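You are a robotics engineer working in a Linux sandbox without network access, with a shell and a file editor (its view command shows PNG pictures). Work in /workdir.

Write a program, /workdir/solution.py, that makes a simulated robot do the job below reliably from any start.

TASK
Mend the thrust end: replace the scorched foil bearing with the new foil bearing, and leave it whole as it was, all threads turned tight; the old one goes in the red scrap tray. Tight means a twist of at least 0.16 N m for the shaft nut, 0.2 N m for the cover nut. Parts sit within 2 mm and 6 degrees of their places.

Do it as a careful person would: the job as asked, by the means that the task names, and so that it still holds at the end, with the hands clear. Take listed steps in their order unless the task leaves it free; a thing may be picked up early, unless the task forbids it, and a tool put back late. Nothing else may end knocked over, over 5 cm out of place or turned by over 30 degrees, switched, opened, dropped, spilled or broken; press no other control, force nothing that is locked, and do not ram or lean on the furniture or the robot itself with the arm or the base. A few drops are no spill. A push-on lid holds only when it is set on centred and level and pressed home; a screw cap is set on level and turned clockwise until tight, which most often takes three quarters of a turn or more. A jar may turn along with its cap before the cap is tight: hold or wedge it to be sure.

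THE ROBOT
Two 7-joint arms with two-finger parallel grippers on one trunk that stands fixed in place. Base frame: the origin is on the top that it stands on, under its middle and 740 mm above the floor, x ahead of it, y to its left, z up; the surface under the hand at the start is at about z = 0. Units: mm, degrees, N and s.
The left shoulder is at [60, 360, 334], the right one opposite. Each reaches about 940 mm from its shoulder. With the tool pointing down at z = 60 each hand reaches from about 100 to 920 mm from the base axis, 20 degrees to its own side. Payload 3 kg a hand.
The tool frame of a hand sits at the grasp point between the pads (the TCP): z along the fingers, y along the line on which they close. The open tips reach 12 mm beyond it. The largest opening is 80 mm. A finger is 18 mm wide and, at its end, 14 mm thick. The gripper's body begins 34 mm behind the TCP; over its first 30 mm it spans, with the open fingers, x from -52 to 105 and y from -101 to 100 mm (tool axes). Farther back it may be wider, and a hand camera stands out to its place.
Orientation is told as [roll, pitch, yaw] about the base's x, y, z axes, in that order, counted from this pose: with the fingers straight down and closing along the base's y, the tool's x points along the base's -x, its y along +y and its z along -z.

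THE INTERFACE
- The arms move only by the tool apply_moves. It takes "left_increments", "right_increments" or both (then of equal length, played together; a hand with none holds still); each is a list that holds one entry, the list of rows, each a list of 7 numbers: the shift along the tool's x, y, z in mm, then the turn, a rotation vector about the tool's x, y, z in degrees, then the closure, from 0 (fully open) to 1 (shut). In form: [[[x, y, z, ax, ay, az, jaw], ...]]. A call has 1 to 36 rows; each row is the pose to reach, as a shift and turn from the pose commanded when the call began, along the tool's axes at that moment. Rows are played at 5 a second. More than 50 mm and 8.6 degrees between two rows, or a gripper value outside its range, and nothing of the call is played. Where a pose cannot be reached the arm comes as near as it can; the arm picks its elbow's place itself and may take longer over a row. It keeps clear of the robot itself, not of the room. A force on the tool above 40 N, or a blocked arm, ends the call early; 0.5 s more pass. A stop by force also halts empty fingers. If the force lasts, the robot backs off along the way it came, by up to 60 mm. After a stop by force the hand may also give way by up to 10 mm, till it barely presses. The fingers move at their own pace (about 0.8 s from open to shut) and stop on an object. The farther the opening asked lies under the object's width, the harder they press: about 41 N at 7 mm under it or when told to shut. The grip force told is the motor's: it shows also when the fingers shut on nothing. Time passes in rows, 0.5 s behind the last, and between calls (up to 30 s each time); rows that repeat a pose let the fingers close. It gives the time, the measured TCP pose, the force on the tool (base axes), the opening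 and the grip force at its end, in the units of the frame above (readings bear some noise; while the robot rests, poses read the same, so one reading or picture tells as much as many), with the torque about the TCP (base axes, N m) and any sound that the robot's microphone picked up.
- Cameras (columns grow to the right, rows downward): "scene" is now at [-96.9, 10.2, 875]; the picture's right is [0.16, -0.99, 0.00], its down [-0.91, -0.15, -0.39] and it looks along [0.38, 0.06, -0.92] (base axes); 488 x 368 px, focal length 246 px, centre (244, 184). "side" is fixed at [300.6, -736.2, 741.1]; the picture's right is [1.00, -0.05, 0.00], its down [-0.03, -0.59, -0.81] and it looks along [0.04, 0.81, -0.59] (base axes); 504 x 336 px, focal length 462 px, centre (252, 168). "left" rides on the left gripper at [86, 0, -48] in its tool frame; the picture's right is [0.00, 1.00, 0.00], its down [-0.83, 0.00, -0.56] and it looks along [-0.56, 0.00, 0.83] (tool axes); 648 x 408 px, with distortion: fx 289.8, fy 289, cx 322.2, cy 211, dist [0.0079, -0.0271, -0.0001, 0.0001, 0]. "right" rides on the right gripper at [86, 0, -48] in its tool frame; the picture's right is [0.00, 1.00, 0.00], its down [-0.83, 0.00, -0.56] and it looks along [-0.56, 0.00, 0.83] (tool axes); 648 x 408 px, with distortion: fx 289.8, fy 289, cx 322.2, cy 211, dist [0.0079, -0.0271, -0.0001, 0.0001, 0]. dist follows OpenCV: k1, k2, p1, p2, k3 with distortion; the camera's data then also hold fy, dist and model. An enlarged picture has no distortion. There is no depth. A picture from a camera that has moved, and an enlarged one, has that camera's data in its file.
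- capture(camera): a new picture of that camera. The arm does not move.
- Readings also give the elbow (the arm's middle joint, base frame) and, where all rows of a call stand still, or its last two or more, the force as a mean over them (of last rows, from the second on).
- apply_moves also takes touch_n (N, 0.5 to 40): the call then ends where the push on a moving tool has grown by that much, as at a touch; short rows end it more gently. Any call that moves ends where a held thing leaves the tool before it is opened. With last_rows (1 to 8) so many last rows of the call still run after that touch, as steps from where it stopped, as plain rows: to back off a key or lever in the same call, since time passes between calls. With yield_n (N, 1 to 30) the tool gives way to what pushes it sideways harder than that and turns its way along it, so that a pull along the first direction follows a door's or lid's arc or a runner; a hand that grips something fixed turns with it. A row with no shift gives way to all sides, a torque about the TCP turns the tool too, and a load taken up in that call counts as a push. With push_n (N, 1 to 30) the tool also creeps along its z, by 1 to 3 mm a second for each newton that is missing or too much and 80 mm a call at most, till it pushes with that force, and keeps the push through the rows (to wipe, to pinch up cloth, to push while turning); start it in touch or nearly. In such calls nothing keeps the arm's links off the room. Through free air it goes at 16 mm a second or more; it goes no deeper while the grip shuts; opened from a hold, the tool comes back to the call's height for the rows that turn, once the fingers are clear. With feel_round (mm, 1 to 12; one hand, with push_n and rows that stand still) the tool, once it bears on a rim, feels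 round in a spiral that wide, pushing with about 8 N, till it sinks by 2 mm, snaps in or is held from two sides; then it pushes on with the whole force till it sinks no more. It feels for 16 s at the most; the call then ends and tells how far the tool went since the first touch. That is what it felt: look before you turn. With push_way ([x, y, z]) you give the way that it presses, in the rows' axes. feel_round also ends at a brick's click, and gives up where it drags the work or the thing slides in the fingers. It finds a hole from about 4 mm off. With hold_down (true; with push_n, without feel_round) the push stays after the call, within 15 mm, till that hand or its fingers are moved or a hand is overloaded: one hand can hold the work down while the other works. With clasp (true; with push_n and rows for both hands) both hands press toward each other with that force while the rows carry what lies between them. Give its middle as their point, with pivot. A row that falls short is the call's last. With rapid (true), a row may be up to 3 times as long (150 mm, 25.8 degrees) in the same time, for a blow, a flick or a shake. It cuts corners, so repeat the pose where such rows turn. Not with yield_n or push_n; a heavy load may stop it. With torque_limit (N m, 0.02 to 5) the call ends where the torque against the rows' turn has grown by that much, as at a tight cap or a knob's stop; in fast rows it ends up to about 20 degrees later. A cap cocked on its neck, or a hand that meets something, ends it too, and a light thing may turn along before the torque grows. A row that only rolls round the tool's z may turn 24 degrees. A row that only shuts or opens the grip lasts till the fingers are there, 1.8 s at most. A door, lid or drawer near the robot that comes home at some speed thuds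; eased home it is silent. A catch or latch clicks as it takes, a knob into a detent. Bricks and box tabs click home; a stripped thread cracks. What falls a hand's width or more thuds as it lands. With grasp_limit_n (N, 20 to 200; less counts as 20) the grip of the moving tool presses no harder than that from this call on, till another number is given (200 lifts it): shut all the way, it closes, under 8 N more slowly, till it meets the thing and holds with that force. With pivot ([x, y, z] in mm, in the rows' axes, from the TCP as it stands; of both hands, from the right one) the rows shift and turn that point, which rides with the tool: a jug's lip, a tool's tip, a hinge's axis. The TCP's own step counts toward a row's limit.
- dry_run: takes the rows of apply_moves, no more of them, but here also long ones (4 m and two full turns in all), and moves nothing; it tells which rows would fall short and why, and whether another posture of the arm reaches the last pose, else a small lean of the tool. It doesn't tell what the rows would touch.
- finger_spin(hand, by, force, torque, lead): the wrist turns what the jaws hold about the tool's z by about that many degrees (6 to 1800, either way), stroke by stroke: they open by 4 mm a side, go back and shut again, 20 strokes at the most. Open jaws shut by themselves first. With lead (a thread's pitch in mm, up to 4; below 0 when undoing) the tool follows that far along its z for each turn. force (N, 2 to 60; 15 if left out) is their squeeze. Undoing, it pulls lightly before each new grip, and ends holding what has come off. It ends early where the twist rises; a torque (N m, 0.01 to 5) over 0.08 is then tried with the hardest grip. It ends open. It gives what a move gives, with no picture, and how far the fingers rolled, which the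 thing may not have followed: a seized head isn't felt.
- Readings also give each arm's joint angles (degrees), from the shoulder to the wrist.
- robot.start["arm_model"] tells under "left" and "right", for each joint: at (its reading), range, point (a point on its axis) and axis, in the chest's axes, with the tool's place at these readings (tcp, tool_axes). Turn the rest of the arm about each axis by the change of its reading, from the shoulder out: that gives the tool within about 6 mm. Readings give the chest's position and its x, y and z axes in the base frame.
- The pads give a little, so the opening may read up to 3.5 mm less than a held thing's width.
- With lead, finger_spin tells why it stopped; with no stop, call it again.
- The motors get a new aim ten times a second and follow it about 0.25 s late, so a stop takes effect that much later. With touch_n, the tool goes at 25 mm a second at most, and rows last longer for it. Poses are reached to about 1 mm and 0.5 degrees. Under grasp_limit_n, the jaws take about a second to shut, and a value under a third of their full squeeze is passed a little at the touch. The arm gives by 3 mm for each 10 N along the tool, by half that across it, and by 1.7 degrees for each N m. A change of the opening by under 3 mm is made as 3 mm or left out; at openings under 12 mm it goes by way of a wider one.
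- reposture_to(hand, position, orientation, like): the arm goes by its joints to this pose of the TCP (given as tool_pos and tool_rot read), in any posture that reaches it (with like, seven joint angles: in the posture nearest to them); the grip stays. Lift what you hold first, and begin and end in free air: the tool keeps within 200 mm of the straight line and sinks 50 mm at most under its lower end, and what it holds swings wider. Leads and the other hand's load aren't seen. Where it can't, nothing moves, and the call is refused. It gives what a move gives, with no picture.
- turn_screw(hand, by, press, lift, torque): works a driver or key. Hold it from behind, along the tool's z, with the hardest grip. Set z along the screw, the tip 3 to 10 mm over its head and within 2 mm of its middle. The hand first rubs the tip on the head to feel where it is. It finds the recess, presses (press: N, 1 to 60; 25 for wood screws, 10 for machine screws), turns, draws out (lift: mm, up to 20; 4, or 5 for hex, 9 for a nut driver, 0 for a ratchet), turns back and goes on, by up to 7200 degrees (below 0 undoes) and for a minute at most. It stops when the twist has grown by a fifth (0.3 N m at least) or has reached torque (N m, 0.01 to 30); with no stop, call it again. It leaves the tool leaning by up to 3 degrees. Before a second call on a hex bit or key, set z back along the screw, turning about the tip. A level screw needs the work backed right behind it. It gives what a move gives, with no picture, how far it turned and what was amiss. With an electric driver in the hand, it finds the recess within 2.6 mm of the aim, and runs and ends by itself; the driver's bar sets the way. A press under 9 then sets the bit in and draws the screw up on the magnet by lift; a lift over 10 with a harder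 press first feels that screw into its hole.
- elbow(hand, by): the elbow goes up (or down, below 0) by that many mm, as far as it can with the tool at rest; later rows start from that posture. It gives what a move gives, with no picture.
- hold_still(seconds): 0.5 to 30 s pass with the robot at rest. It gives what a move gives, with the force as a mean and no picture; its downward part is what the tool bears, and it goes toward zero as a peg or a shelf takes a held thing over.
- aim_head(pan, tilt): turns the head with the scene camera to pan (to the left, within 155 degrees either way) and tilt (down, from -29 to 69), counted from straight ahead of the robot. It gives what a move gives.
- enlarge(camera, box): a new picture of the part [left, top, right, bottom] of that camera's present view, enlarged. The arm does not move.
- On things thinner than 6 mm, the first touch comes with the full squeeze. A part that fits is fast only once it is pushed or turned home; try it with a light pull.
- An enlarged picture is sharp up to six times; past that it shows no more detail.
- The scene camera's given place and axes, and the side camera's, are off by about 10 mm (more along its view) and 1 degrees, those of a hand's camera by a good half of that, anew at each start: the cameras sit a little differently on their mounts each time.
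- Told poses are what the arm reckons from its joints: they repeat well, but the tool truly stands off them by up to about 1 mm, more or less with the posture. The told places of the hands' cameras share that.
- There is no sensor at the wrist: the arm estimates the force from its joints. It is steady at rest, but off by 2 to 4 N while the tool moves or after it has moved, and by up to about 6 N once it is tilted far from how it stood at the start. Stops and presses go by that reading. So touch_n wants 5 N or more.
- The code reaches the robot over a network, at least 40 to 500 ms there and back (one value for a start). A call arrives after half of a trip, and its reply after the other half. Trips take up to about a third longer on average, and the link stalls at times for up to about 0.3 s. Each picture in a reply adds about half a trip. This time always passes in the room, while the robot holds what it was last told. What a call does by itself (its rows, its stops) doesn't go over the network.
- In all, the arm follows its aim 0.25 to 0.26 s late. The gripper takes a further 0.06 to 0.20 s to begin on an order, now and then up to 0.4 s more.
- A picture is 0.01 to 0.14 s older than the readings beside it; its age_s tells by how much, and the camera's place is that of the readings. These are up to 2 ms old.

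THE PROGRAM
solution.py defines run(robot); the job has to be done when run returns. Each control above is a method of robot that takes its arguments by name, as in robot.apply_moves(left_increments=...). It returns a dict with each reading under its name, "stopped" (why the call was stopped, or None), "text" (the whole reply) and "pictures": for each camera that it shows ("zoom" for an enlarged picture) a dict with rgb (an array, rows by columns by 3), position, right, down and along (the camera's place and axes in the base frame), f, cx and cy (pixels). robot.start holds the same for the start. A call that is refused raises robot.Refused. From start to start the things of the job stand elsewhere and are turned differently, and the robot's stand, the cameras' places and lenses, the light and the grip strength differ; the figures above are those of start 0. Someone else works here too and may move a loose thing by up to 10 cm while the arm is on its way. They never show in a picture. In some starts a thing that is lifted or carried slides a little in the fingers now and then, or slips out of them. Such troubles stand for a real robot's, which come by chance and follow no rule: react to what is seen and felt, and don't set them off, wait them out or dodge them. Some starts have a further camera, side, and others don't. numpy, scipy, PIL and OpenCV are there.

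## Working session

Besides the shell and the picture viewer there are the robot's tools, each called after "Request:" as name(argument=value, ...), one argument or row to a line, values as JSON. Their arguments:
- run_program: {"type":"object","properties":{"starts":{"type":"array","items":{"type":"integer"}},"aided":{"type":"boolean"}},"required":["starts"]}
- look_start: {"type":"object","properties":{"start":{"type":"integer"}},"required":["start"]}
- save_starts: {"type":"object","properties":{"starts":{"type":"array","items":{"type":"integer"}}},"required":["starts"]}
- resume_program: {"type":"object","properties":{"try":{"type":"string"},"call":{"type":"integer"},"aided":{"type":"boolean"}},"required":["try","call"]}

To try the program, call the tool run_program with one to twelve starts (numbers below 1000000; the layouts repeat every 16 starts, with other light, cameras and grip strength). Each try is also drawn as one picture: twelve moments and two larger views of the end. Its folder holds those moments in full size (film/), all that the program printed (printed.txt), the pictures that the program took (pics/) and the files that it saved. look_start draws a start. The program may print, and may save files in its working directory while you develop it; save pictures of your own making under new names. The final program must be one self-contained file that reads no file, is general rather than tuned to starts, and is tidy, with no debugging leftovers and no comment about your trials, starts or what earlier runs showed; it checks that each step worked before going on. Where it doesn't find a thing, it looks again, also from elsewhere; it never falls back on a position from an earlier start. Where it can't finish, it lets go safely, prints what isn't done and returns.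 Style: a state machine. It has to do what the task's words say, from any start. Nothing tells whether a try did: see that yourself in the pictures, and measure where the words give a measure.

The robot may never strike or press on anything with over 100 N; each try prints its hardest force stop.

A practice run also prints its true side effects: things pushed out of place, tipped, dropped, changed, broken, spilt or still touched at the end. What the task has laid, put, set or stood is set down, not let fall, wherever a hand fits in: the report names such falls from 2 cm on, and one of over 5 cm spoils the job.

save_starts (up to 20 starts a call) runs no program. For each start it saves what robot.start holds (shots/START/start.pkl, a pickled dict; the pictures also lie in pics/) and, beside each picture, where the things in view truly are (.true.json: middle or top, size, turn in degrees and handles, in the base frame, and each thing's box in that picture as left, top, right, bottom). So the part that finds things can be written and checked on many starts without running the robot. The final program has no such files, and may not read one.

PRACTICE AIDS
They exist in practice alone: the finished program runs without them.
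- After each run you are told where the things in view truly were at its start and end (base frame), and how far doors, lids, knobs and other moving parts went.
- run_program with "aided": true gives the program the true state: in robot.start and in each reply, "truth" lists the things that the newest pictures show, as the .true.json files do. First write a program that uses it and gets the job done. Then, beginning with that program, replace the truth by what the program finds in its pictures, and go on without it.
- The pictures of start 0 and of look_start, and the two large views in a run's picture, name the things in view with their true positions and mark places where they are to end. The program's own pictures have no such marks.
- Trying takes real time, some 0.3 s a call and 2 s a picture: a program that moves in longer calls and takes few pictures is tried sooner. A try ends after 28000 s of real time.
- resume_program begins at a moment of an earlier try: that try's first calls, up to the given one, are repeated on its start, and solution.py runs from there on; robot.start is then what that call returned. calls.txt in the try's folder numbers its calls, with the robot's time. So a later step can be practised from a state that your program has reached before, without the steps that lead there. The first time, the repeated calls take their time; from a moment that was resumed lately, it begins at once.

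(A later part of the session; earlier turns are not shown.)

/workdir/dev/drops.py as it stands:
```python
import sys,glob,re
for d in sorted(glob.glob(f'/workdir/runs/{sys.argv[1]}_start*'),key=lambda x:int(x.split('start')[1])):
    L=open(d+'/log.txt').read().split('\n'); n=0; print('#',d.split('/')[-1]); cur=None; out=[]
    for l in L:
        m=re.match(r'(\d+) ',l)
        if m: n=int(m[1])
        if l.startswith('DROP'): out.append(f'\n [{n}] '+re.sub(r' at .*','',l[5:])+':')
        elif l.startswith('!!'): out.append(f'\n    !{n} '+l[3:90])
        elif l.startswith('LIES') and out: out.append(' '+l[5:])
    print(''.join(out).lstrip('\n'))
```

Request:
run_program(
  starts=[0,1,2,3,4,5,6,7,8,9,12,14],
  aided=true,
)

```text
start 0: the program ran to its end; ended at 1185 s after 583 calls; force stops 0; side effects: thrust worn was dropped, not set down; picture: runs/025_start0/film.png
truly, at the start (base frame, mm): new foil bearing middle [301.0, -140.0, 15.0], turned 56.0 degrees; thrust cover middle [260.0, -30.0, 110.0], turned -90.0 degrees; cover nut middle [260.0, 23.0, 135.0], turned -90.0 degrees; cover nut middle [260.0, -83.0, 135.0], turned -90.0 degrees; thrust scrap top [205.0, 213.0, 4.0], turned -76.0 degrees; leaflet middle [552.0, 11.0, 133.0], turned -92.0 degrees
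truly, at the end (base frame, mm): new foil bearing middle [301.0, -140.0, 15.0], turned 56.0 degrees; thrust runner middle [383.0, -222.0, 10.0], turned -91.0 degrees; thrust cover middle [417.0, 77.0, 34.0], turned -140.0 degrees; shaft nut middle [322.0, -198.0, 8.0], turned 60.0 degrees; cover nut middle [415.0, -71.0, 8.0], turned -87.0 degrees; cover nut middle [209.0, -129.0, 13.0], turned 139.0 degrees; scorched foil bearing middle [481.0, -211.0, 22.0], turned -129.0 degrees; thrust scrap top [205.0, 213.0, 4.0], turned -76.0 degrees
fetch (scorched bearing): neither hand can get at it
fetch (scorched bearing): neither hand can get at it
fetch (scorched bearing): neither hand can get at it
fetch (scorched bearing): neither hand can get at it
fetch (scorched bearing): neither hand can get at it
fetch (scorched bearing): neither hand can get at it
fetch (scorched bearing): neither hand can get at it
Not done: the scorched bearing is lying loose; the new bearing is lying loose; the runner is lying loose; the shaft nut is lying loose; the cover is lying loose; the right cover nut is lying loose; the left cover nut is lying loose.
t 1185.0 real 1611 calls 583

start 1: the program ran to its end; ended at 8866 s after 4194 calls; force stops 2, the hardest at 40 N; side effects: thrust nut1 on the floor; thrust worn was dropped, not set down; thrust runner was dropped, not set down; thrust cover was dropped, not set down; picture: runs/025_start1/film.png
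truly, at the start (base frame, mm): new foil bearing middle [155.0, 93.0, 15.0], turned -50.0 degrees; thrust cover middle [310.0, 20.0, 110.0], turned -90.0 degrees; cover nut middle [310.0, 73.0, 135.0], turned -90.0 degrees; cover nut middle [310.0, -33.0, 135.0], turned -90.0 degrees; thrust scrap top [300.0, 340.0, 4.0], turned -90.0 degrees; leaflet middle [616.0, 35.0, 133.0], turned -94.0 degrees; red scrap tray middle [300.0, 340.0, 18.0], turned -90.0 degrees
truly, at the end (base frame, mm): 
search (right cover nut): it is nowhere to be seen
search (right cover nut): it is nowhere to be seen
search (right cover nut): it is nowhere to be seen
search (right cover nut): it is nowhere to be seen
search (right cover nut): it is nowhere to be seen
stow (scorched bearing): out of reach
fetch (scorched bearing): the held thing left the tool
stow (scorched bearing): the held thing left the tool
stow (scorched bearing): out of reach
fetch (scorched bearing): the held thing left the tool
fetch (scorched bearing): the held thing left the tool
Not done: the scorched bearing is lying loose; the new bearing is lying loose; the runner is lying loose; the shaft nut is lying loose; the cover is lying loose; the right cover nut is lying loose; the left cover nut is lying loose.
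t 8866.1 real 8420 calls 4194

start 2: the program ran to its end; ended at 550 s after 265 calls; force stops 0; side effects: thrust lock is still touched; picture: runs/025_start2/film.png
truly, at the start (base frame, mm): new foil bearing middle [117.0, 48.0, 15.0], turned -20.0 degrees; thrust cover middle [260.0, -30.0, 110.0], turned -90.0 degrees; cover nut middle [260.0, 23.0, 135.0], turned -90.0 degrees; cover nut middle [260.0, -83.0, 135.0], turned -90.0 degrees; thrust scrap top [250.0, 290.0, 4.0], turned -90.0 degrees; leaflet middle [549.0, -28.0, 133.0], turned -94.0 degrees
truly, at the end (base frame, mm): new foil bearing middle [117.0, 48.0, 15.0], turned -20.0 degrees; thrust runner middle [260.0, -30.0, 94.0], turned -90.0 degrees; thrust cover middle [349.0, 160.0, 40.0], turned 151.0 degrees; shaft nut middle [260.0, -30.0, 133.0], turned 152.0 degrees; cover nut middle [330.0, -160.0, 8.0], turned 7.0 degrees; cover nut middle [220.0, 113.0, 8.0], turned 152.0 degrees; scorched foil bearing middle [260.0, -30.0, 69.0], turned -90.0 degrees; thrust scrap top [250.0, 290.0, 4.0], turned -90.0 degrees; leaflet middle [549.0, -28.0, 133.0], turned -94.0 degrees; size fifty lip seal middle [75.0, -230.0, 5.0], turned -79.0 degrees; red scrap tray middle [250.0, 290.0, 18.0], turned -90.0 degrees
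Traceback (most recent call last):
  File "solution.py", line 1759, in run
    try: job.run()
         ~~~~~~~^^
  File "solution.py", line 1045, in run
    state = self.step(state)
  File "solution.py", line 1726, in _st
    return _step(s, state)
  File "solution.py", line 1050, in step
    return getattr(self, state.name.lower())()
           ~~~~~~~~~~~~~~~~~~~~~~~~~~~~~~~~~^^
  File "solution.py", line 1807, in _pl
    return _sabotage(job)
  File "solution.py", line 1775, in _sabotage
    poses, _ = job.layings(part, place, [0]); goal = room.choose(arm, poses, 0, part.grip.opening); goal[2] += 45
                                                                                                    ~~~~^^^
TypeError: 'NoneType' object is not subscriptable

t 549.6 real 838 calls 265

start 3: the program ran to its end; ended at 765 s after 322 calls; force stops 0; side effects: none; picture: runs/025_start3/film.png
truly, at the start (base frame, mm): new foil bearing middle [248.0, 129.0, 15.0], turned 146.0 degrees; thrust cover middle [260.0, -30.0, 110.0], turned -90.0 degrees; cover nut middle [260.0, 23.0, 135.0], turned -90.0 degrees; cover nut middle [260.0, -83.0, 135.0], turned -90.0 degrees; thrust scrap top [250.0, 290.0, 4.0], turned -90.0 degrees; leaflet middle [527.0, 80.0, 133.0], turned -105.0 degrees
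truly, at the end (base frame, mm): new foil bearing middle [248.0, 129.0, 15.0], turned 146.0 degrees; thrust runner middle [260.0, -30.0, 94.0], turned -90.0 degrees; thrust cover middle [379.0, -175.0, 40.0], turned -90.0 degrees; shaft nut middle [260.0, -30.0, 119.0], turned 154.0 degrees; cover nut middle [326.0, 168.0, 8.0], turned 134.0 degrees; cover nut middle [298.0, 88.0, 13.0], turned 98.0 degrees; scorched foil bearing middle [260.0, -30.0, 69.0], turned -90.0 degrees; thrust scrap top [250.0, 290.0, 4.0], turned -90.0 degrees; leaflet middle [527.0, 80.0, 133.0], turned -105.0 degrees; size fifty lip seal middle [75.0, -230.0, 5.0], turned -79.0 degrees; red scrap tray middle [250.0, 290.0, 18.0], turned -90.0 degrees
unscrew (shaft nut): out of reach
recover (shaft nut): out of reach
recover (shaft nut): out of reach
recover (shaft nut): out of reach
recover (shaft nut): out of reach
recover (shaft nut): out of reach
unscrew (shaft nut): out of reach
recover (shaft nut): out of reach
recover (shaft nut): out of reach
Not done: the scorched bearing is in its seat; the new bearing is lying loose; the shaft nut is not found; the cover is lying loose; the right cover nut is lying loose; the left cover nut is lying loose.
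retire (shaft nut): out of reach
t 764.7 real 1016 calls 322

start 4: the program ran to its end; ended at 1026 s after 513 calls; force stops 0; side effects: none; picture: runs/025_start4/film.png
truly, at the start (base frame, mm): new foil bearing middle [150.0, 51.0, 15.0], turned -27.0 degrees; thrust cover middle [310.0, 20.0, 110.0], turned -90.0 degrees; cover nut middle [310.0, 73.0, 135.0], turned -90.0 degrees; cover nut middle [310.0, -33.0, 135.0], turned -90.0 degrees; thrust scrap top [325.0, 202.0, 4.0], turned 55.0 degrees; leaflet middle [541.0, 5.0, 133.0], turned -86.0 degrees; red scrap tray middle [325.0, 202.0, 18.0], turned 55.0 degrees
truly, at the end (base frame, mm): 
stow (scorched bearing): there is no free place for it
stow (scorched bearing): there is no free place for it
stow (scorched bearing): there is no free place for it
stow (scorched bearing): there is no free place for it
stow (scorched bearing): there is no free place for it
stow (scorched bearing): there is no free place for it
stow (scorched bearing): there is no free place for it
give_up (scorched bearing): there is no free place for it
Not done: the scorched bearing is in the hand; the new bearing is lying loose; the runner is lying loose; the shaft nut is lying loose; the cover is lying loose; the right cover nut is lying loose; the left cover nut is lying loose.
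t 1025.5 real 1473 calls 513

start 5: the program ran to its end; ended at 1302 s after 520 calls; force stops 0; side effects: none; picture: runs/025_start5/film.png
truly, at the start (base frame, mm): new foil bearing middle [233.0, 168.0, 15.0], turned -86.0 degrees; thrust cover middle [310.0, 20.0, 110.0], turned -90.0 degrees; cover nut middle [310.0, 73.0, 135.0], turned -90.0 degrees; cover nut middle [310.0, -33.0, 135.0], turned -90.0 degrees; thrust scrap top [300.0, 340.0, 4.0], turned -90.0 degrees; leaflet middle [520.0, -72.0, 133.0], turned -96.0 degrees; red scrap tray middle [300.0, 340.0, 18.0], turned -90.0 degrees
truly, at the end (base frame, mm): new foil bearing middle [233.0, 168.0, 15.0], turned -86.0 degrees; thrust cover middle [308.0, 20.0, 129.0], turned -86.0 degrees; cover nut middle [328.0, 249.0, 8.0], turned -170.0 degrees; cover nut middle [379.0, -130.0, 8.0], turned 40.0 degrees; thrust scrap top [300.0, 351.0, 4.0], turned -87.0 degrees; leaflet middle [521.0, -72.0, 133.0], turned -96.0 degrees; size fifty lip seal middle [125.0, -180.0, 5.0], turned -79.0 degrees; red scrap tray middle [300.0, 351.0, 18.0], turned -87.0 degrees
search (cover): it is nowhere to be seen
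search (cover): it is nowhere to be seen
search (cover): it is nowhere to be seen
search (cover): it is nowhere to be seen
search (cover): it is nowhere to be seen
search (cover): it is nowhere to be seen
search (cover): it is nowhere to be seen
Not done: the scorched bearing is in its seat; the new bearing is lying loose; the cover is not found; the right cover nut is lying loose; the left cover nut is lying loose.
t 1301.7 real 1904 calls 520

start 6: the program ran to its end; ended at 916 s after 447 calls; force stops 0; side effects: none; picture: runs/025_start6/film.png
truly, at the start (base frame, mm): new foil bearing middle [120.0, 21.0, 15.0], turned 111.0 degrees; thrust cover middle [260.0, -30.0, 110.0], turned -90.0 degrees; cover nut middle [260.0, 23.0, 135.0], turned -90.0 degrees; cover nut middle [260.0, -83.0, 135.0], turned -90.0 degrees; thrust scrap top [250.0, 290.0, 4.0], turned -90.0 degrees; leaflet middle [484.0, -113.0, 133.0], turned -102.0 degrees; red scrap tray middle [250.0, 290.0, 18.0], turned -90.0 degrees
truly, at the end (base frame, mm): new foil bearing middle [120.0, 21.0, 15.0], turned 111.0 degrees; thrust runner middle [260.0, -30.0, 94.0], turned -80.0 degrees; thrust cover middle [455.0, -471.0, 40.0], turned -90.0 degrees; shaft nut middle [202.0, 108.0, 8.0], turned 148.0 degrees; cover nut middle [319.0, 128.0, 8.0], turned 63.0 degrees; cover nut middle [260.0, 119.0, 8.0], turned 100.0 degrees; scorched foil bearing middle [260.0, -30.0, 69.0], turned -90.0 degrees; thrust scrap top [250.0, 290.0, 4.0], turned -90.0 degrees
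search (runner): it is nowhere to be seen
search (runner): it is nowhere to be seen
search (runner): it is nowhere to be seen
search (runner): it is nowhere to be seen
search (runner): out of reach
search (runner): out of reach
search (runner): it is nowhere to be seen
Not done: the scorched bearing is in its seat; the new bearing is lying loose; the runner is not found; the shaft nut is lying loose; the cover is lying loose; the right cover nut is lying loose; the left cover nut is lying loose.
t 915.9 real 1215 calls 447

start 7: the program ran to its end; ended at 6547 s after 3114 calls; force stops 0; side effects: thrust worn was dropped, not set down; picture: runs/025_start7/film.png
truly, at the start (base frame, mm): new foil bearing middle [123.0, 151.0, 15.0], turned 60.0 degrees; thrust cover middle [260.0, -30.0, 110.0], turned -90.0 degrees; cover nut middle [260.0, 23.0, 135.0], turned -90.0 degrees; cover nut middle [260.0, -83.0, 135.0], turned -90.0 degrees; thrust scrap top [250.0, 290.0, 4.0], turned -90.0 degrees; leaflet middle [494.0, -35.0, 133.0], turned -102.0 degrees
truly, at the end (base frame, mm): new foil bearing middle [123.0, 151.0, 15.0], turned 60.0 degrees; thrust runner middle [411.0, -381.0, 10.0], turned -97.0 degrees; thrust cover middle [393.0, 3.0, 38.0], turned -73.0 degrees; shaft nut middle [360.0, 91.0, 8.0], turned -158.0 degrees; cover nut middle [324.0, 153.0, 8.0], turned 151.0 degrees; cover nut middle [258.0, 103.0, 13.0], turned 180.0 degrees; thrust scrap top [250.0, 290.0, 4.0], turned -90.0 degrees; red scrap tray middle [250.0, 290.0, 18.0], turned -90.0 degrees; leaflet middle [532.0, -39.0, 133.0], turned -97.0 degrees
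search (scorched bearing): it is nowhere to be seen
search (scorched bearing): it is nowhere to be seen
search (scorched bearing): it is nowhere to be seen
search (scorched bearing): it is nowhere to be seen
the scorched bearing is not where it was
search (scorched bearing): it is nowhere to be seen
the scorched bearing is not where it was
the scorched bearing is not where it was
the scorched bearing is not where it was
the scorched bearing is not where it was
the scorched bearing is not where it was
the scorched bearing is not where it was
the scorched bearing is not where it was
the scorched bearing is not where it was
the scorched bearing is not where it was
the scorched bearing is not where it was
the scorched bearing is not where it was
search (scorched bearing): it is nowhere to be seen
the scorched bearing is not where it was
the scorched bearing is not where it was
the scorched bearing is not where it was
the scorched bearing is not where it was
the scorched bearing is not where it was
the scorched bearing is not where it was
the scorched bearing is not where it was
the scorched bearing is not where it was
the scorched bearing is not where it was
the scorched bearing is not where it was
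the scorched bearing is not where it was
the scorched bearing is not where it was
the scorched bearing is not where it was
the scorched bearing is not where it was
the scorched bearing is not where it was
fetch (scorched bearing): neither hand can get at it
the scorched bearing is not where it was
the scorched bearing is not where it was
the scorched bearing is not where it was
the scorched bearing is not where it was
search (scorched bearing): it is nowhere to be seen
Not done: the scorched bearing is not found; the new bearing is lying loose; the runner is lying loose; the shaft nut is lying loose; the cover is lying loose; the right cover nut is lying loose; the left cover nut is lying loose.
retire (scorched bearing): out of reach
t 6547.4 real 7172 calls 3114

start 8: the program ran to its end; ended at 1078 s after 540 calls; force stops 0; side effects: none; picture: runs/025_start8/film.png
truly, at the start (base frame, mm): new foil bearing middle [255.0, -188.0, 15.0], turned 33.0 degrees; thrust cover middle [260.0, -30.0, 110.0], turned -90.0 degrees; cover nut middle [260.0, 23.0, 135.0], turned -90.0 degrees; cover nut middle [260.0, -83.0, 135.0], turned -90.0 degrees; thrust scrap top [250.0, 290.0, 4.0], turned -90.0 degrees; leaflet middle [561.0, -31.0, 133.0], turned -86.0 degrees
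truly, at the end (base frame, mm): new foil bearing middle [255.0, -188.0, 15.0], turned 33.0 degrees; thrust cover middle [260.0, -30.0, 110.0], turned -91.0 degrees; cover nut middle [225.0, 111.0, 8.0], turned 95.0 degrees; cover nut middle [259.0, -59.0, 136.0], turned -151.0 degrees; thrust scrap top [250.0, 290.0, 4.0], turned -90.0 degrees
search (right cover nut): it is nowhere to be seen
search (right cover nut): it is nowhere to be seen
search (cover): it is nowhere to be seen
search (cover): it is nowhere to be seen
search (cover): it is nowhere to be seen
search (cover): it is nowhere to be seen
search (cover): it is nowhere to be seen
search (cover): it is nowhere to be seen
search (cover): it is nowhere to be seen
Not done: the scorched bearing is in its seat; the new bearing is lying loose; the cover is not found; the right cover nut is lying loose; the left cover nut is lying loose.
t 1077.7 real 1510 calls 540

start 9: the program ran to its end; ended at 687 s after 348 calls; force stops 0; side effects: none; picture: runs/025_start9/film.png
truly, at the start (base frame, mm): new foil bearing middle [223.0, 107.0, 15.0], turned -119.0 degrees; thrust cover middle [310.0, -30.0, 110.0], turned -90.0 degrees; cover nut middle [310.0, 23.0, 135.0], turned -90.0 degrees; cover nut middle [310.0, -83.0, 135.0], turned -90.0 degrees; thrust scrap top [346.0, 134.0, 4.0], turned 102.0 degrees; leaflet middle [614.0, -18.0, 133.0], turned -95.0 degrees; red scrap tray middle [346.0, 134.0, 18.0], turned 102.0 degrees
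truly, at the end (base frame, mm): new foil bearing middle [223.0, 107.0, 15.0], turned -119.0 degrees; thrust cover middle [310.0, -30.0, 110.0], turned -90.0 degrees; cover nut middle [310.0, 23.0, 135.0], turned -90.0 degrees; cover nut middle [310.0, -83.0, 142.0], turned 90.0 degrees; thrust scrap top [346.0, 134.0, 4.0], turned 102.0 degrees
search (right cover nut): it is nowhere to be seen
search (right cover nut): it is nowhere to be seen
search (right cover nut): it is nowhere to be seen
search (right cover nut): it is nowhere to be seen
search (right cover nut): it is nowhere to be seen
search (right cover nut): it is nowhere to be seen
search (right cover nut): it is nowhere to be seen
Not done: the scorched bearing is in its seat; the new bearing is lying loose; the right cover nut is not found.
t 687.3 real 916 calls 348

start 12: the program ran to its end; ended at 1068 s after 482 calls; force stops 0; side effects: thrust nut0 on the floor; picture: runs/025_start12/film.png
truly, at the start (base frame, mm): new foil bearing middle [308.0, 138.0, 15.0], turned 103.0 degrees; thrust cover middle [260.0, -30.0, 110.0], turned -90.0 degrees; cover nut middle [260.0, 23.0, 135.0], turned -90.0 degrees; cover nut middle [260.0, -83.0, 135.0], turned -90.0 degrees; thrust scrap top [171.0, 156.0, 4.0], turned 53.0 degrees; leaflet middle [527.0, -144.0, 133.0], turned -99.0 degrees
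truly, at the end (base frame, mm): new foil bearing middle [308.0, 138.0, 15.0], turned 103.0 degrees; thrust cover middle [260.0, -30.0, 110.0], turned -90.0 degrees; cover nut middle [1935.0, -1418.0, -727.0], turned -82.0 degrees; cover nut middle [320.0, -155.0, 8.0], turned -35.0 degrees; thrust scrap top [171.0, 156.0, 4.0], turned 53.0 degrees; leaflet middle [527.0, -144.0, 133.0], turned -99.0 degrees; red scrap tray middle [171.0, 156.0, 18.0], turned 53.0 degrees; size fifty lip seal middle [75.0, -230.0, 5.0], turned -79.0 degrees
search (left cover nut): it is nowhere to be seen
search (left cover nut): it is nowhere to be seen
search (left cover nut): it is nowhere to be seen
search (left cover nut): it is nowhere to be seen
search (left cover nut): it is nowhere to be seen
search (left cover nut): it is nowhere to be seen
search (left cover nut): it is nowhere to be seen
Not done: the scorched bearing is in its seat; the new bearing is lying loose; the right cover nut is lying loose; the left cover nut is not found.
t 1067.9 real 1392 calls 482

start 14: the program ran to its end; ended at 873 s after 463 calls; force stops 0; side effects: none; picture: runs/025_start14/film.png
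truly, at the start (base frame, mm): new foil bearing middle [282.0, -89.0, 15.0], turned -100.0 degrees; thrust cover middle [310.0, 20.0, 110.0], turned -90.0 degrees; cover nut middle [310.0, 73.0, 135.0], turned -90.0 degrees; cover nut middle [310.0, -33.0, 135.0], turned -90.0 degrees; thrust scrap top [254.0, 215.0, 4.0], turned -97.0 degrees; leaflet middle [569.0, -44.0, 133.0], turned -80.0 degrees
truly, at the end (base frame, mm): new foil bearing middle [280.0, -86.0, 15.0], turned -100.0 degrees; thrust runner middle [383.0, -173.0, 15.0], turned -90.0 degrees; thrust cover middle [246.0, -551.0, 34.0], turned -11.0 degrees; shaft nut middle [369.0, -136.0, 8.0], turned -104.0 degrees; cover nut middle [391.0, -114.0, 8.0], turned 23.0 degrees; cover nut middle [368.0, 142.0, 8.0], turned 43.0 degrees; scorched foil bearing middle [335.0, -16.0, 85.0], turned -90.0 degrees; thrust scrap top [254.0, 215.0, 4.0], turned -97.0 degrees; leaflet middle [569.0, -44.0, 133.0], turned -80.0 degrees; red scrap tray middle [254.0, 215.0, 18.0], turned -97.0 degrees; size fifty lip seal middle [125.0, -180.0, 5.0], turned -79.0 degrees
stow (scorched bearing): there is no free place for it
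stow (scorched bearing): there is no free place for it
stow (scorched bearing): there is no free place for it
stow (scorched bearing): there is no free place for it
stow (scorched bearing): there is no free place for it
stow (scorched bearing): there is no free place for it
stow (scorched bearing): there is no free place for it
give_up (scorched bearing): there is no free place for it
Not done: the scorched bearing is in the hand; the new bearing is lying loose; the runner is lying loose; the shaft nut is lying loose; the cover is lying loose; the right cover nut is lying loose; the left cover nut is lying loose.
t 873.2 real 1231 calls 463
```

```bash
cd /workdir
python dev/drops.py 025 | cut -c1-260 | awk '{k=$0; sub(/![0-9]+/,"",k); if(k==p){n++; next} if(n)print "      (x" n+1 ")"; n=0; p=k; print}' | head -150
```

```text
# 025_start0
 [78] right cover nut plain: right(209,-129,13)t90
 [160] left cover nut plain: left(415,-71,8)t0
 [214] cover plain:
    !222 MOVED leaflet [553.0, 11.0, 133.0] [556.0, 11.0, 133.0] cover(416,78,33)t90
 [324] shaft nut plain: shaft(365,-194,8)t0
 [343] runner plain: runne(383,-214,10)t0
 [398] scorched bearing plain: scorc(481,-211,22)t65
    !445 fetch (scorched bearing): neither hand can get at it scorc(481,-211,22)t65
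      (x6)
    !581 fetch (scorched bearing): neither hand can get at it
    !581 Not done: the scorched bearing is lying loose; the new bearing is lying loose; the runn
# 025_start1
 [78] right cover nut plain:
    !118 search (right cover nut): it is nowhere to be seen
      (x4)
    !350 search (right cover nut): it is nowhere to be seen right(72,649,21)t147WRONG[310.0, 73.0, 135.0]t0
 [435] left cover nut plain: left(365,152,7)t179
 [489] cover plain: cover(671,-368,37)t135WRONG[310.0, 20.0, 110.0]t0
 [598] shaft nut plain: shaft(329,137,7)t180?
 [652] runner plain: runne(337,-94,10)t0?
 [706] scorched bearing plain: scorc(445,280,15)t180? scorc(482,-147,15)t180? scorc(454,-170,22)t64?
    !874 stow (scorched bearing): out of reach scorc(439,-164,15)t0?
    !1181 fetch (scorched bearing): the held thing left the tool scorc(391,-181,15)t0?
    !1726 stow (scorched bearing): the held thing left the tool scorc(387,-97,18)t173?
    !1785 stow (scorched bearing): out of reach scorc(443,-145,22)t65? scorc(459,-151,15)t0?
    !2102 fetch (scorched bearing): the held thing left the tool scorc(390,-180,15)t0?
    !3585 fetch (scorched bearing): the held thing left the tool scorc(391,-181,15)t0?
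    !4192 Not done: the scorched bearing is lying loose; the new bearing is lying loose; the runn
# 025_start2
 [75] right cover nut plain: right(220,112,8)t0
 [119] left cover nut plain: left(285,-13,136)t0
 [191] cover plain: cover(349,159,40)t0
    !265 Traceback (most recent call last):
# 025_start3
 [75] right cover nut plain: right(299,88,13)t90
 [158] left cover nut plain: left(327,169,8)t0
 [177] cover plain: cover(380,-175,40)t0
    !282 unscrew (shaft nut): out of reach
    !285 recover (shaft nut): out of reach
      (x4)
    !297 recover (shaft nut): out of reach shaft(261,-30,119)t0P
    !314 unscrew (shaft nut): out of reach
    !317 recover (shaft nut): out of reach
      (x2)
    !320 Not done: the scorched bearing is in its seat; the new bearing is lying loose; the shaf
    !322 retire (shaft nut): out of reach
# 025_start4
 [78] right cover nut plain: right(295,-2,136)t0
 [182] left cover nut plain: left(400,-257,8)t0
 [235] cover plain:
    !243 MOVED leaflet [541.0, 5.0, 133.0] [588.0, 8.0, 133.0] cover(468,-158,35)t89
 [345] shaft nut plain: shaft(331,-100,7)t1
 [364] runner plain: runne(285,-109,16)t135
 [425] scorched bearing plain: scorc(417,-144,15)t180WRONG[310.0, 20.0, 69.0]t0
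    !498 stow (scorched bearing): there is no free place for it
      (x7)
    !510 give_up (scorched bearing): there is no free place for it
    !510 Not done: the scorched bearing is in the hand; the new bearing is lying loose; the runn
# 025_start5
 [75] right cover nut plain: right(378,-130,7)t0
 [154] left cover nut plain:
    !162 MOVED red scrap tray [300.0, 340.0, 18.0] [300.0, 351.0, 18.0] left(327,249,8)t180
 [208] cover plain:
    !254 search (cover): it is nowhere to be seen
      (x7)
    !518 Not done: the scorched bearing is in its seat; the new bearing is lying loose; the cove
# 025_start6
 [78] right cover nut plain: right(260,119,8)t0
 [125] left cover nut plain: left(319,129,8)t0
 [144] cover plain: cover(455,-470,40)t0
 [218] shaft nut plain: shaft(201,108,7)t1
 [237] runner plain:
    !277 search (runner): it is nowhere to be seen
      (x4)
    !399 search (runner): out of reach
      (x2)
    !445 search (runner): it is nowhere to be seen
    !445 Not done: the scorched bearing is in its seat; the new bearing is lying loose; the runn
# 025_start7
 [75] right cover nut plain: right(258,103,13)t90
 [154] left cover nut plain: left(323,153,7)t0
 [173] cover plain:
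    !181 MOVED leaflet [494.0, -35.0, 133.0] [524.0, -39.0, 133.0] cover(389,-40,37)t135
 [285] shaft nut plain: shaft(300,19,78)t0
 [357] runner plain: runne(303,-61,80)t0
 [395] scorched bearing plain:
    !403 MOVED leaflet [524.0, -39.0, 133.0] [532.0, -39.0, 133.0]
    !467 search (scorched bearing): it is nowhere to be seen
      (x3)
    !672 search (scorched bearing): it is nowhere to be seen scorc(400,-24,89)t65WRONG[260.0, -30.0, 69.0]t0
    !748 the scorched bearing is not where it was
    !813 search (scorched bearing): it is nowhere to be seen scorc(400,-22,89)t65WRONG[260.0, -30.0, 69.0]t0
    !889 the scorched bearing is not where it was scorc(400,-22,89)t65WRONG[260.0, -30.0, 69.0]t0
    !962 the scorched bearing is not where it was scorc(400,-24,89)t65WRONG[260.0, -30.0, 69.0]t0
    !1035 the scorched bearing is not where it was scorc(393,-50,75)t65WRONG[260.0, -30.0, 69.0]t0
    !1105 the scorched bearing is not where it was scorc(393,-48,75)t65WRONG[260.0, -30.0, 69.0]t0
      (x2)
    !1245 the scorched bearing is not where it was scorc(401,-23,92)t65WRONG[260.0, -30.0, 69.0]t0
    !1315 the scorched bearing is not where it was scorc(400,-23,89)t65WRONG[260.0, -30.0, 69.0]t0
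    !1388 the scorched bearing is not where it was scorc(400,-22,89)t65WRONG[260.0, -30.0, 69.0]t0
    !1461 the scorched bearing is not where it was scorc(399,-23,86)t65WRONG[260.0, -30.0, 69.0]t0
    !1531 the scorched bearing is not where it was scorc(397,-25,89)t65WRONG[260.0, -30.0, 69.0]t0
    !1604 the scorched bearing is not where it was
    !1669 search (scorched bearing): it is nowhere to be seen scorc(400,-21,89)t65WRONG[260.0, -30.0, 69.0]t0
    !1745 the scorched bearing is not where it was scorc(392,-47,75)t65WRONG[260.0, -30.0, 69.0]t0
    !1755 the scorched bearing is not where it was scorc(400,-22,89)t65WRONG[260.0, -30.0, 69.0]t0
    !1828 the scorched bearing is not where it was scorc(400,-23,89)t65WRONG[260.0, -30.0, 69.0]t0
    !1901 the scorched bearing is not where it was scorc(382,-65,62)t68WRONG[260.0, -30.0, 69.0]t0
    !1971 the scorched bearing is not where it was scorc(403,-23,92)t65WRONG[260.0, -30.0, 69.0]t0
    !2044 the scorched bearing is not where it was scorc(402,-24,89)t65WRONG[260.0, -30.0, 69.0]t0
    !2114 the scorched bearing is not where it was scorc(398,-25,89)t65WRONG[260.0, -30.0, 69.0]t0
    !2187 the scorched bearing is not where it was scorc(400,-22,89)t65WRONG[260.0, -30.0, 69.0]t0
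    !2260 the scorched bearing is not where it was scorc(400,-24,86)t64WRONG[260.0, -30.0, 69.0]t0
    !2330 the scorched bearing is not where it was scorc(398,-26,92)t65WRONG[260.0, -30.0, 69.0]t0
    !2400 the scorched bearing is not where it was scorc(392,-47,75)t65WRONG[260.0, -30.0, 69.0]t0
    !2470 the scorched bearing is not where it was scorc(400,-22,89)t65WRONG[260.0, -30.0, 69.0]t0
    !2543 the scorched bearing is not where it was scorc(402,-23,92)t65WRONG[260.0, -30.0, 69.0]t0
    !2613 the scorched bearing is not where it was scorc(398,-25,89)t65WRONG[260.0, -30.0, 69.0]t0
    !2686 the scorched bearing is not where it was scorc(376,37,27)t61WRONG[260.0, -30.0, 69.0]t0
    !2753 fetch (scorched bearing): neither hand can get at it scorc(399,-23,86)t65WRONG[260.0, -30.0, 69.0]t0
    !2828 the scorched bearing is not where it was scorc(397,-24,89)t65WRONG[260.0, -30.0, 69.0]t0
    !2901 the scorched bearing is not where it was scorc(400,-22,89)t65WRONG[260.0, -30.0, 69.0]t0
    !2974 the scorched bearing is not where it was scorc(399,-20,89)t65WRONG[260.0, -30.0, 69.0]t0
    !3047 the scorched bearing is not where it was
    !3112 search (scorched bearing): it is nowhere to be seen
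    !3112 Not done: the scorched bearing is not found; the new bearing is lying loose; the runner
    !3114 retire (scorched bearing): out of reach
# 025_start8
 [75] right cover nut plain:
    !115 search (right cover nut): it is nowhere to be seen
    !169 search (right cover nut): it is nowhere to be seen right(-43,-4,11)t50WRONG[260.0, 23.0, 135.0]t0
 [251] left cover nut plain: left(225,111,8)t0
 [270] cover plain:
    !310 search (cover): it is nowhere to be seen
      (x7)
    !538 Not done: the scorched bearing is in its seat; the new bearing is lying loose; the cove
# 025_start9
 [78] right cover nut plain:
    !118 search (right cover nut): it is nowhere to be seen
      (x7)
    !346 Not done: the scorched bearing is in its seat; the new bearing is lying loose; the righ
# 025_start12
 [78] right cover nut plain: right(320,-154,7)t0
 [125] left cover nut plain:
    !177 search (left cover nut): it is nowhere to be seen
      (x7)
    !480 Not done: the scorched bearing is in its seat; the new bearing is lying loose; the righ
# 025_start14
 [78] right cover nut plain: right(368,143,8)t0
```

```bash
cd /workdir; wc -l dev/src/*.py; cat dev/build.sh; cat dev/src/00_head.py dev/src/10_view.py
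```

```text
   83 dev/src/00_head.py
   94 dev/src/10_view.py
  234 dev/src/20_shapes.py
  108 dev/src/30_bench.py
  210 dev/src/40_arm.py
  247 dev/src/50_room.py
  692 dev/src/60_job.py
 1668 total
#!/bin/bash
cd /workdir
python - "$@" <<'PY'
import glob,sys
s="\n\n\n".join(open(f).read().strip("\n") for f in sorted(glob.glob("dev/src/*.py")))+"\n"
for extra in sys.argv[1:]:
    s+=open("dev/tail.py" if extra=="dev" else extra).read()
open("solution.py","w").write(s); compile(s,"solution.py","exec"); print(len(s.split("\n")),"lines")
PY
"""Mend the thrust end: swap the scorched foil bearing for the new one and build the end up again.

Units are mm, degrees and N, in the robot's base frame. A tool pose is the vector
[x, y, z, yaw, lean about x, lean about y]; its yaw is not wrapped, so it follows the wrist's range.
"""
from collections import Counter
from enum import Enum, auto
from itertools import product
from typing import NamedTuple

import cv2
import numpy as np
from scipy.optimize import least_squares
from scipy.spatial.transform import Rotation

UP = np.array([0.0, 0.0, 1.0])
TOOL_DOWN = np.diag([-1.0, 1.0, -1.0])
NO_MOUNT = np.zeros(6)


def turn(vector):
    """Matrix of a rotation vector in degrees."""
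    return Rotation.from_rotvec(vector, degrees=True).as_matrix()


def heading(vector):
    return np.degrees(np.arctan2(vector[1], vector[0]))


def slant(axis):
    """Angle between a unit vector and the vertical."""
    return np.degrees(np.arccos(np.clip(axis[..., 2], -1, 1)))


def direction(angle):
    angle = np.radians(angle)
    return np.stack([np.cos(angle), np.sin(angle), np.zeros_like(angle)], -1)


def gap(a, b):
    """Level distance between two places."""
    return np.linalg.norm(np.asarray(a)[..., :2] - np.asarray(b)[..., :2], axis=-1)


def lattice(*axes):
    return np.stack(np.meshgrid(*axes, indexing="ij"), -1).reshape(-1, len(axes))


def disc(radius):
    """Round kernel; the radius is in cells."""
    return cv2.getStructuringElement(cv2.MORPH_ELLIPSE, (2 * int(round(radius)) + 1,) * 2)


class Frame:
    """Where a thing is: the middle of its foot, and its axes."""

    def __init__(self, place, axes=np.eye(3)):
        self.place, self.axes = np.array(place, float), np.array(axes, float)

    def __matmul__(self, other):
        return Frame(self.outward(other.place), self.axes @ other.axes)

    def turned(self, angle):
        return Frame(self.place, self.axes @ turn(angle * UP))

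    def inverse(self):
        return Frame(-self.place @ self.axes, self.axes.T)

    def outward(self, points):
        return np.asarray(points, float) @ self.axes.T + self.place

    def inward(self, points):
        return (np.asarray(points, float) - self.place) @ self.axes

    @property
    def yaw(self):
        return heading(self.axes[:, 0])

    @property
    def tilt(self):
        return slant(self.axes[:, 2])


# ------------------------------------------------------------------ pictures

class View:
    """A picture and its camera. `mount` corrects the told camera pose (mm and degrees, camera axes)."""

    def __init__(self, picture, mount=NO_MOUNT, pose=None, opening=0.0):
        self.picture, self.pose, self.opening = picture, pose, opening
        self.tool = None if pose is None else Frame(pose[:3], tool_axes(pose))
        self.rgb = picture["rgb"]
        told = Rotation.from_matrix(np.column_stack([picture[k] for k in ("right", "down", "along")]))
        self.camera = Frame(picture["position"], told.as_matrix()) @ Frame(mount[:3], turn(mount[3:]))
        self.focal = np.array([picture["f"], picture.get("fy", picture["f"])])
        self.centre = np.array([picture["cx"], picture["cy"]]) - 0.5
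        self.k1, self.k2 = picture.get("dist", (0.0, 0.0))[:2]
        self.size = np.array(self.rgb.shape[1::-1])
        self._edges = {}

    def remounted(self, mount):
        return View(self.picture, mount, self.pose, self.opening)

    def project(self, points):
        local = self.camera.inward(points)
        flat = local[..., :2] / np.maximum(local[..., 2:], 1e-3)
        r2 = np.minimum(flat[..., :1] ** 2 + flat[..., 1:] ** 2, 2.0)
        return flat * (1 + r2 * (self.k1 + r2 * self.k2)) * self.focal + self.centre

    def shows(self, points, border=3):
        pixels = self.project(points)
        return ((pixels >= border) & (pixels <= self.size - 1 - border)).all(-1)

    def pixel_size(self, point):
        return max(self.camera.inward(point)[2], 1.0) / self.focal[0]

    def sample(self, image, points):
        """Values of an image of this view's size at a two-way array of points; zero outside it."""
        pixels = np.clip(self.project(points), -9, 9999).astype(np.float32)
        return cv2.remap(image, pixels[..., 0], pixels[..., 1], cv2.INTER_LINEAR)

    def covered(self, clouds):
        """Mask of the pixels that lie within the outline of any of these point clouds."""
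        mask = np.zeros(self.rgb.shape[:2], np.float32)
        for cloud in clouds:
            if self.shows(cloud).any():
                cv2.fillConvexPoly(mask, cv2.convexHull(self.project(cloud).astype(np.int32)), 1.0)
        return mask

    def fingers(self):
        """Point clouds round the two fingers."""
        return [self.tool.outward(lattice([-11, 11], side * (self.opening / 2 + np.array([0, 24])), [-25, -5, 13]))
                for side in (-1, 1)]

    def tones(self, blur):
        return cv2.GaussianBlur(np.log(self.rgb.astype(np.float32) + 12), (0, 0), blur)

    def edges(self, blur):
        """Structure tensor (xx, xy, yy) of the colour gradient, scaled to the height of a step."""
        if blur not in self._edges:
            gx, gy = (cv2.Sobel(self.tones(blur), cv2.CV_32F, d, 1 - d, scale=0.31 * blur) for d in (1, 0))
            self._edges[blur] = np.dstack([(a * b).mean(-1) for a, b in ((gx, gx), (gx, gy), (gy, gy))])
        return self._edges[blur]

    def changes(self, earlier):
        """How surely each pixel differs from an earlier view that was taken from the same pose."""
        lens = np.array([[self.focal[0], 0, self.centre[0]], [0, self.focal[1], self.centre[1]], [0, 0, 1]])
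        warp = lens @ self.camera.axes.T @ earlier.camera.axes @ np.linalg.inv(lens)
        now = self.tones(1.0)
        then = cv2.warpPerspective(earlier.tones(1.0), warp, tuple(self.size), borderMode=cv2.BORDER_REPLICATE)
        then += np.median(now - then, (0, 1))
        excess = np.maximum(now - cv2.dilate(then, disc(1)), cv2.erode(then, disc(1)) - now).max(-1)
        return np.clip((excess - 0.1) / 0.15, 0, 1)

    def colours(self):
        """Masks of the colours that matter, judged against the brown top in the same wide picture."""
        tones = self.tones(0.7)
        warm, pink, light = tones[..., 0] - tones[..., 2], tones[..., 0] - tones[..., 1], tones.mean(-1)
        brown = (warm > 0.25) & (pink > 0.3 * warm) & (pink < 0.75 * warm)
        if brown.mean() > 0.02:
            warm, pink, light = (c - np.median(c[brown]) for c in (warm, pink, light))
        else:
            warm, pink, light = warm - 0.5, pink - 0.24, light - np.median(light)
        rose = pink - 0.48 * warm
        tensor = self.edges(1.5)
        smooth = tensor[..., 0] + tensor[..., 2] < 0.15 ** 2
        masks = {
            "top": smooth & (abs(warm) < 0.25) & (abs(rose) < 0.07) & (light > -0.7),
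            "red": (rose > 0.14) & (warm > 0.1),
            "green": (rose < -0.13) & (warm < -0.25),
            "blue": warm < -0.9,
            "dark": (warm < -0.15) & (warm > -0.95) & (light < -0.25),
            "pale": (abs(warm + 0.5) < 0.3) & (abs(rose) < 0.11) & (light > 0),
        }
        return {name: mask.astype(np.float32) for name, mask in masks.items()}
```

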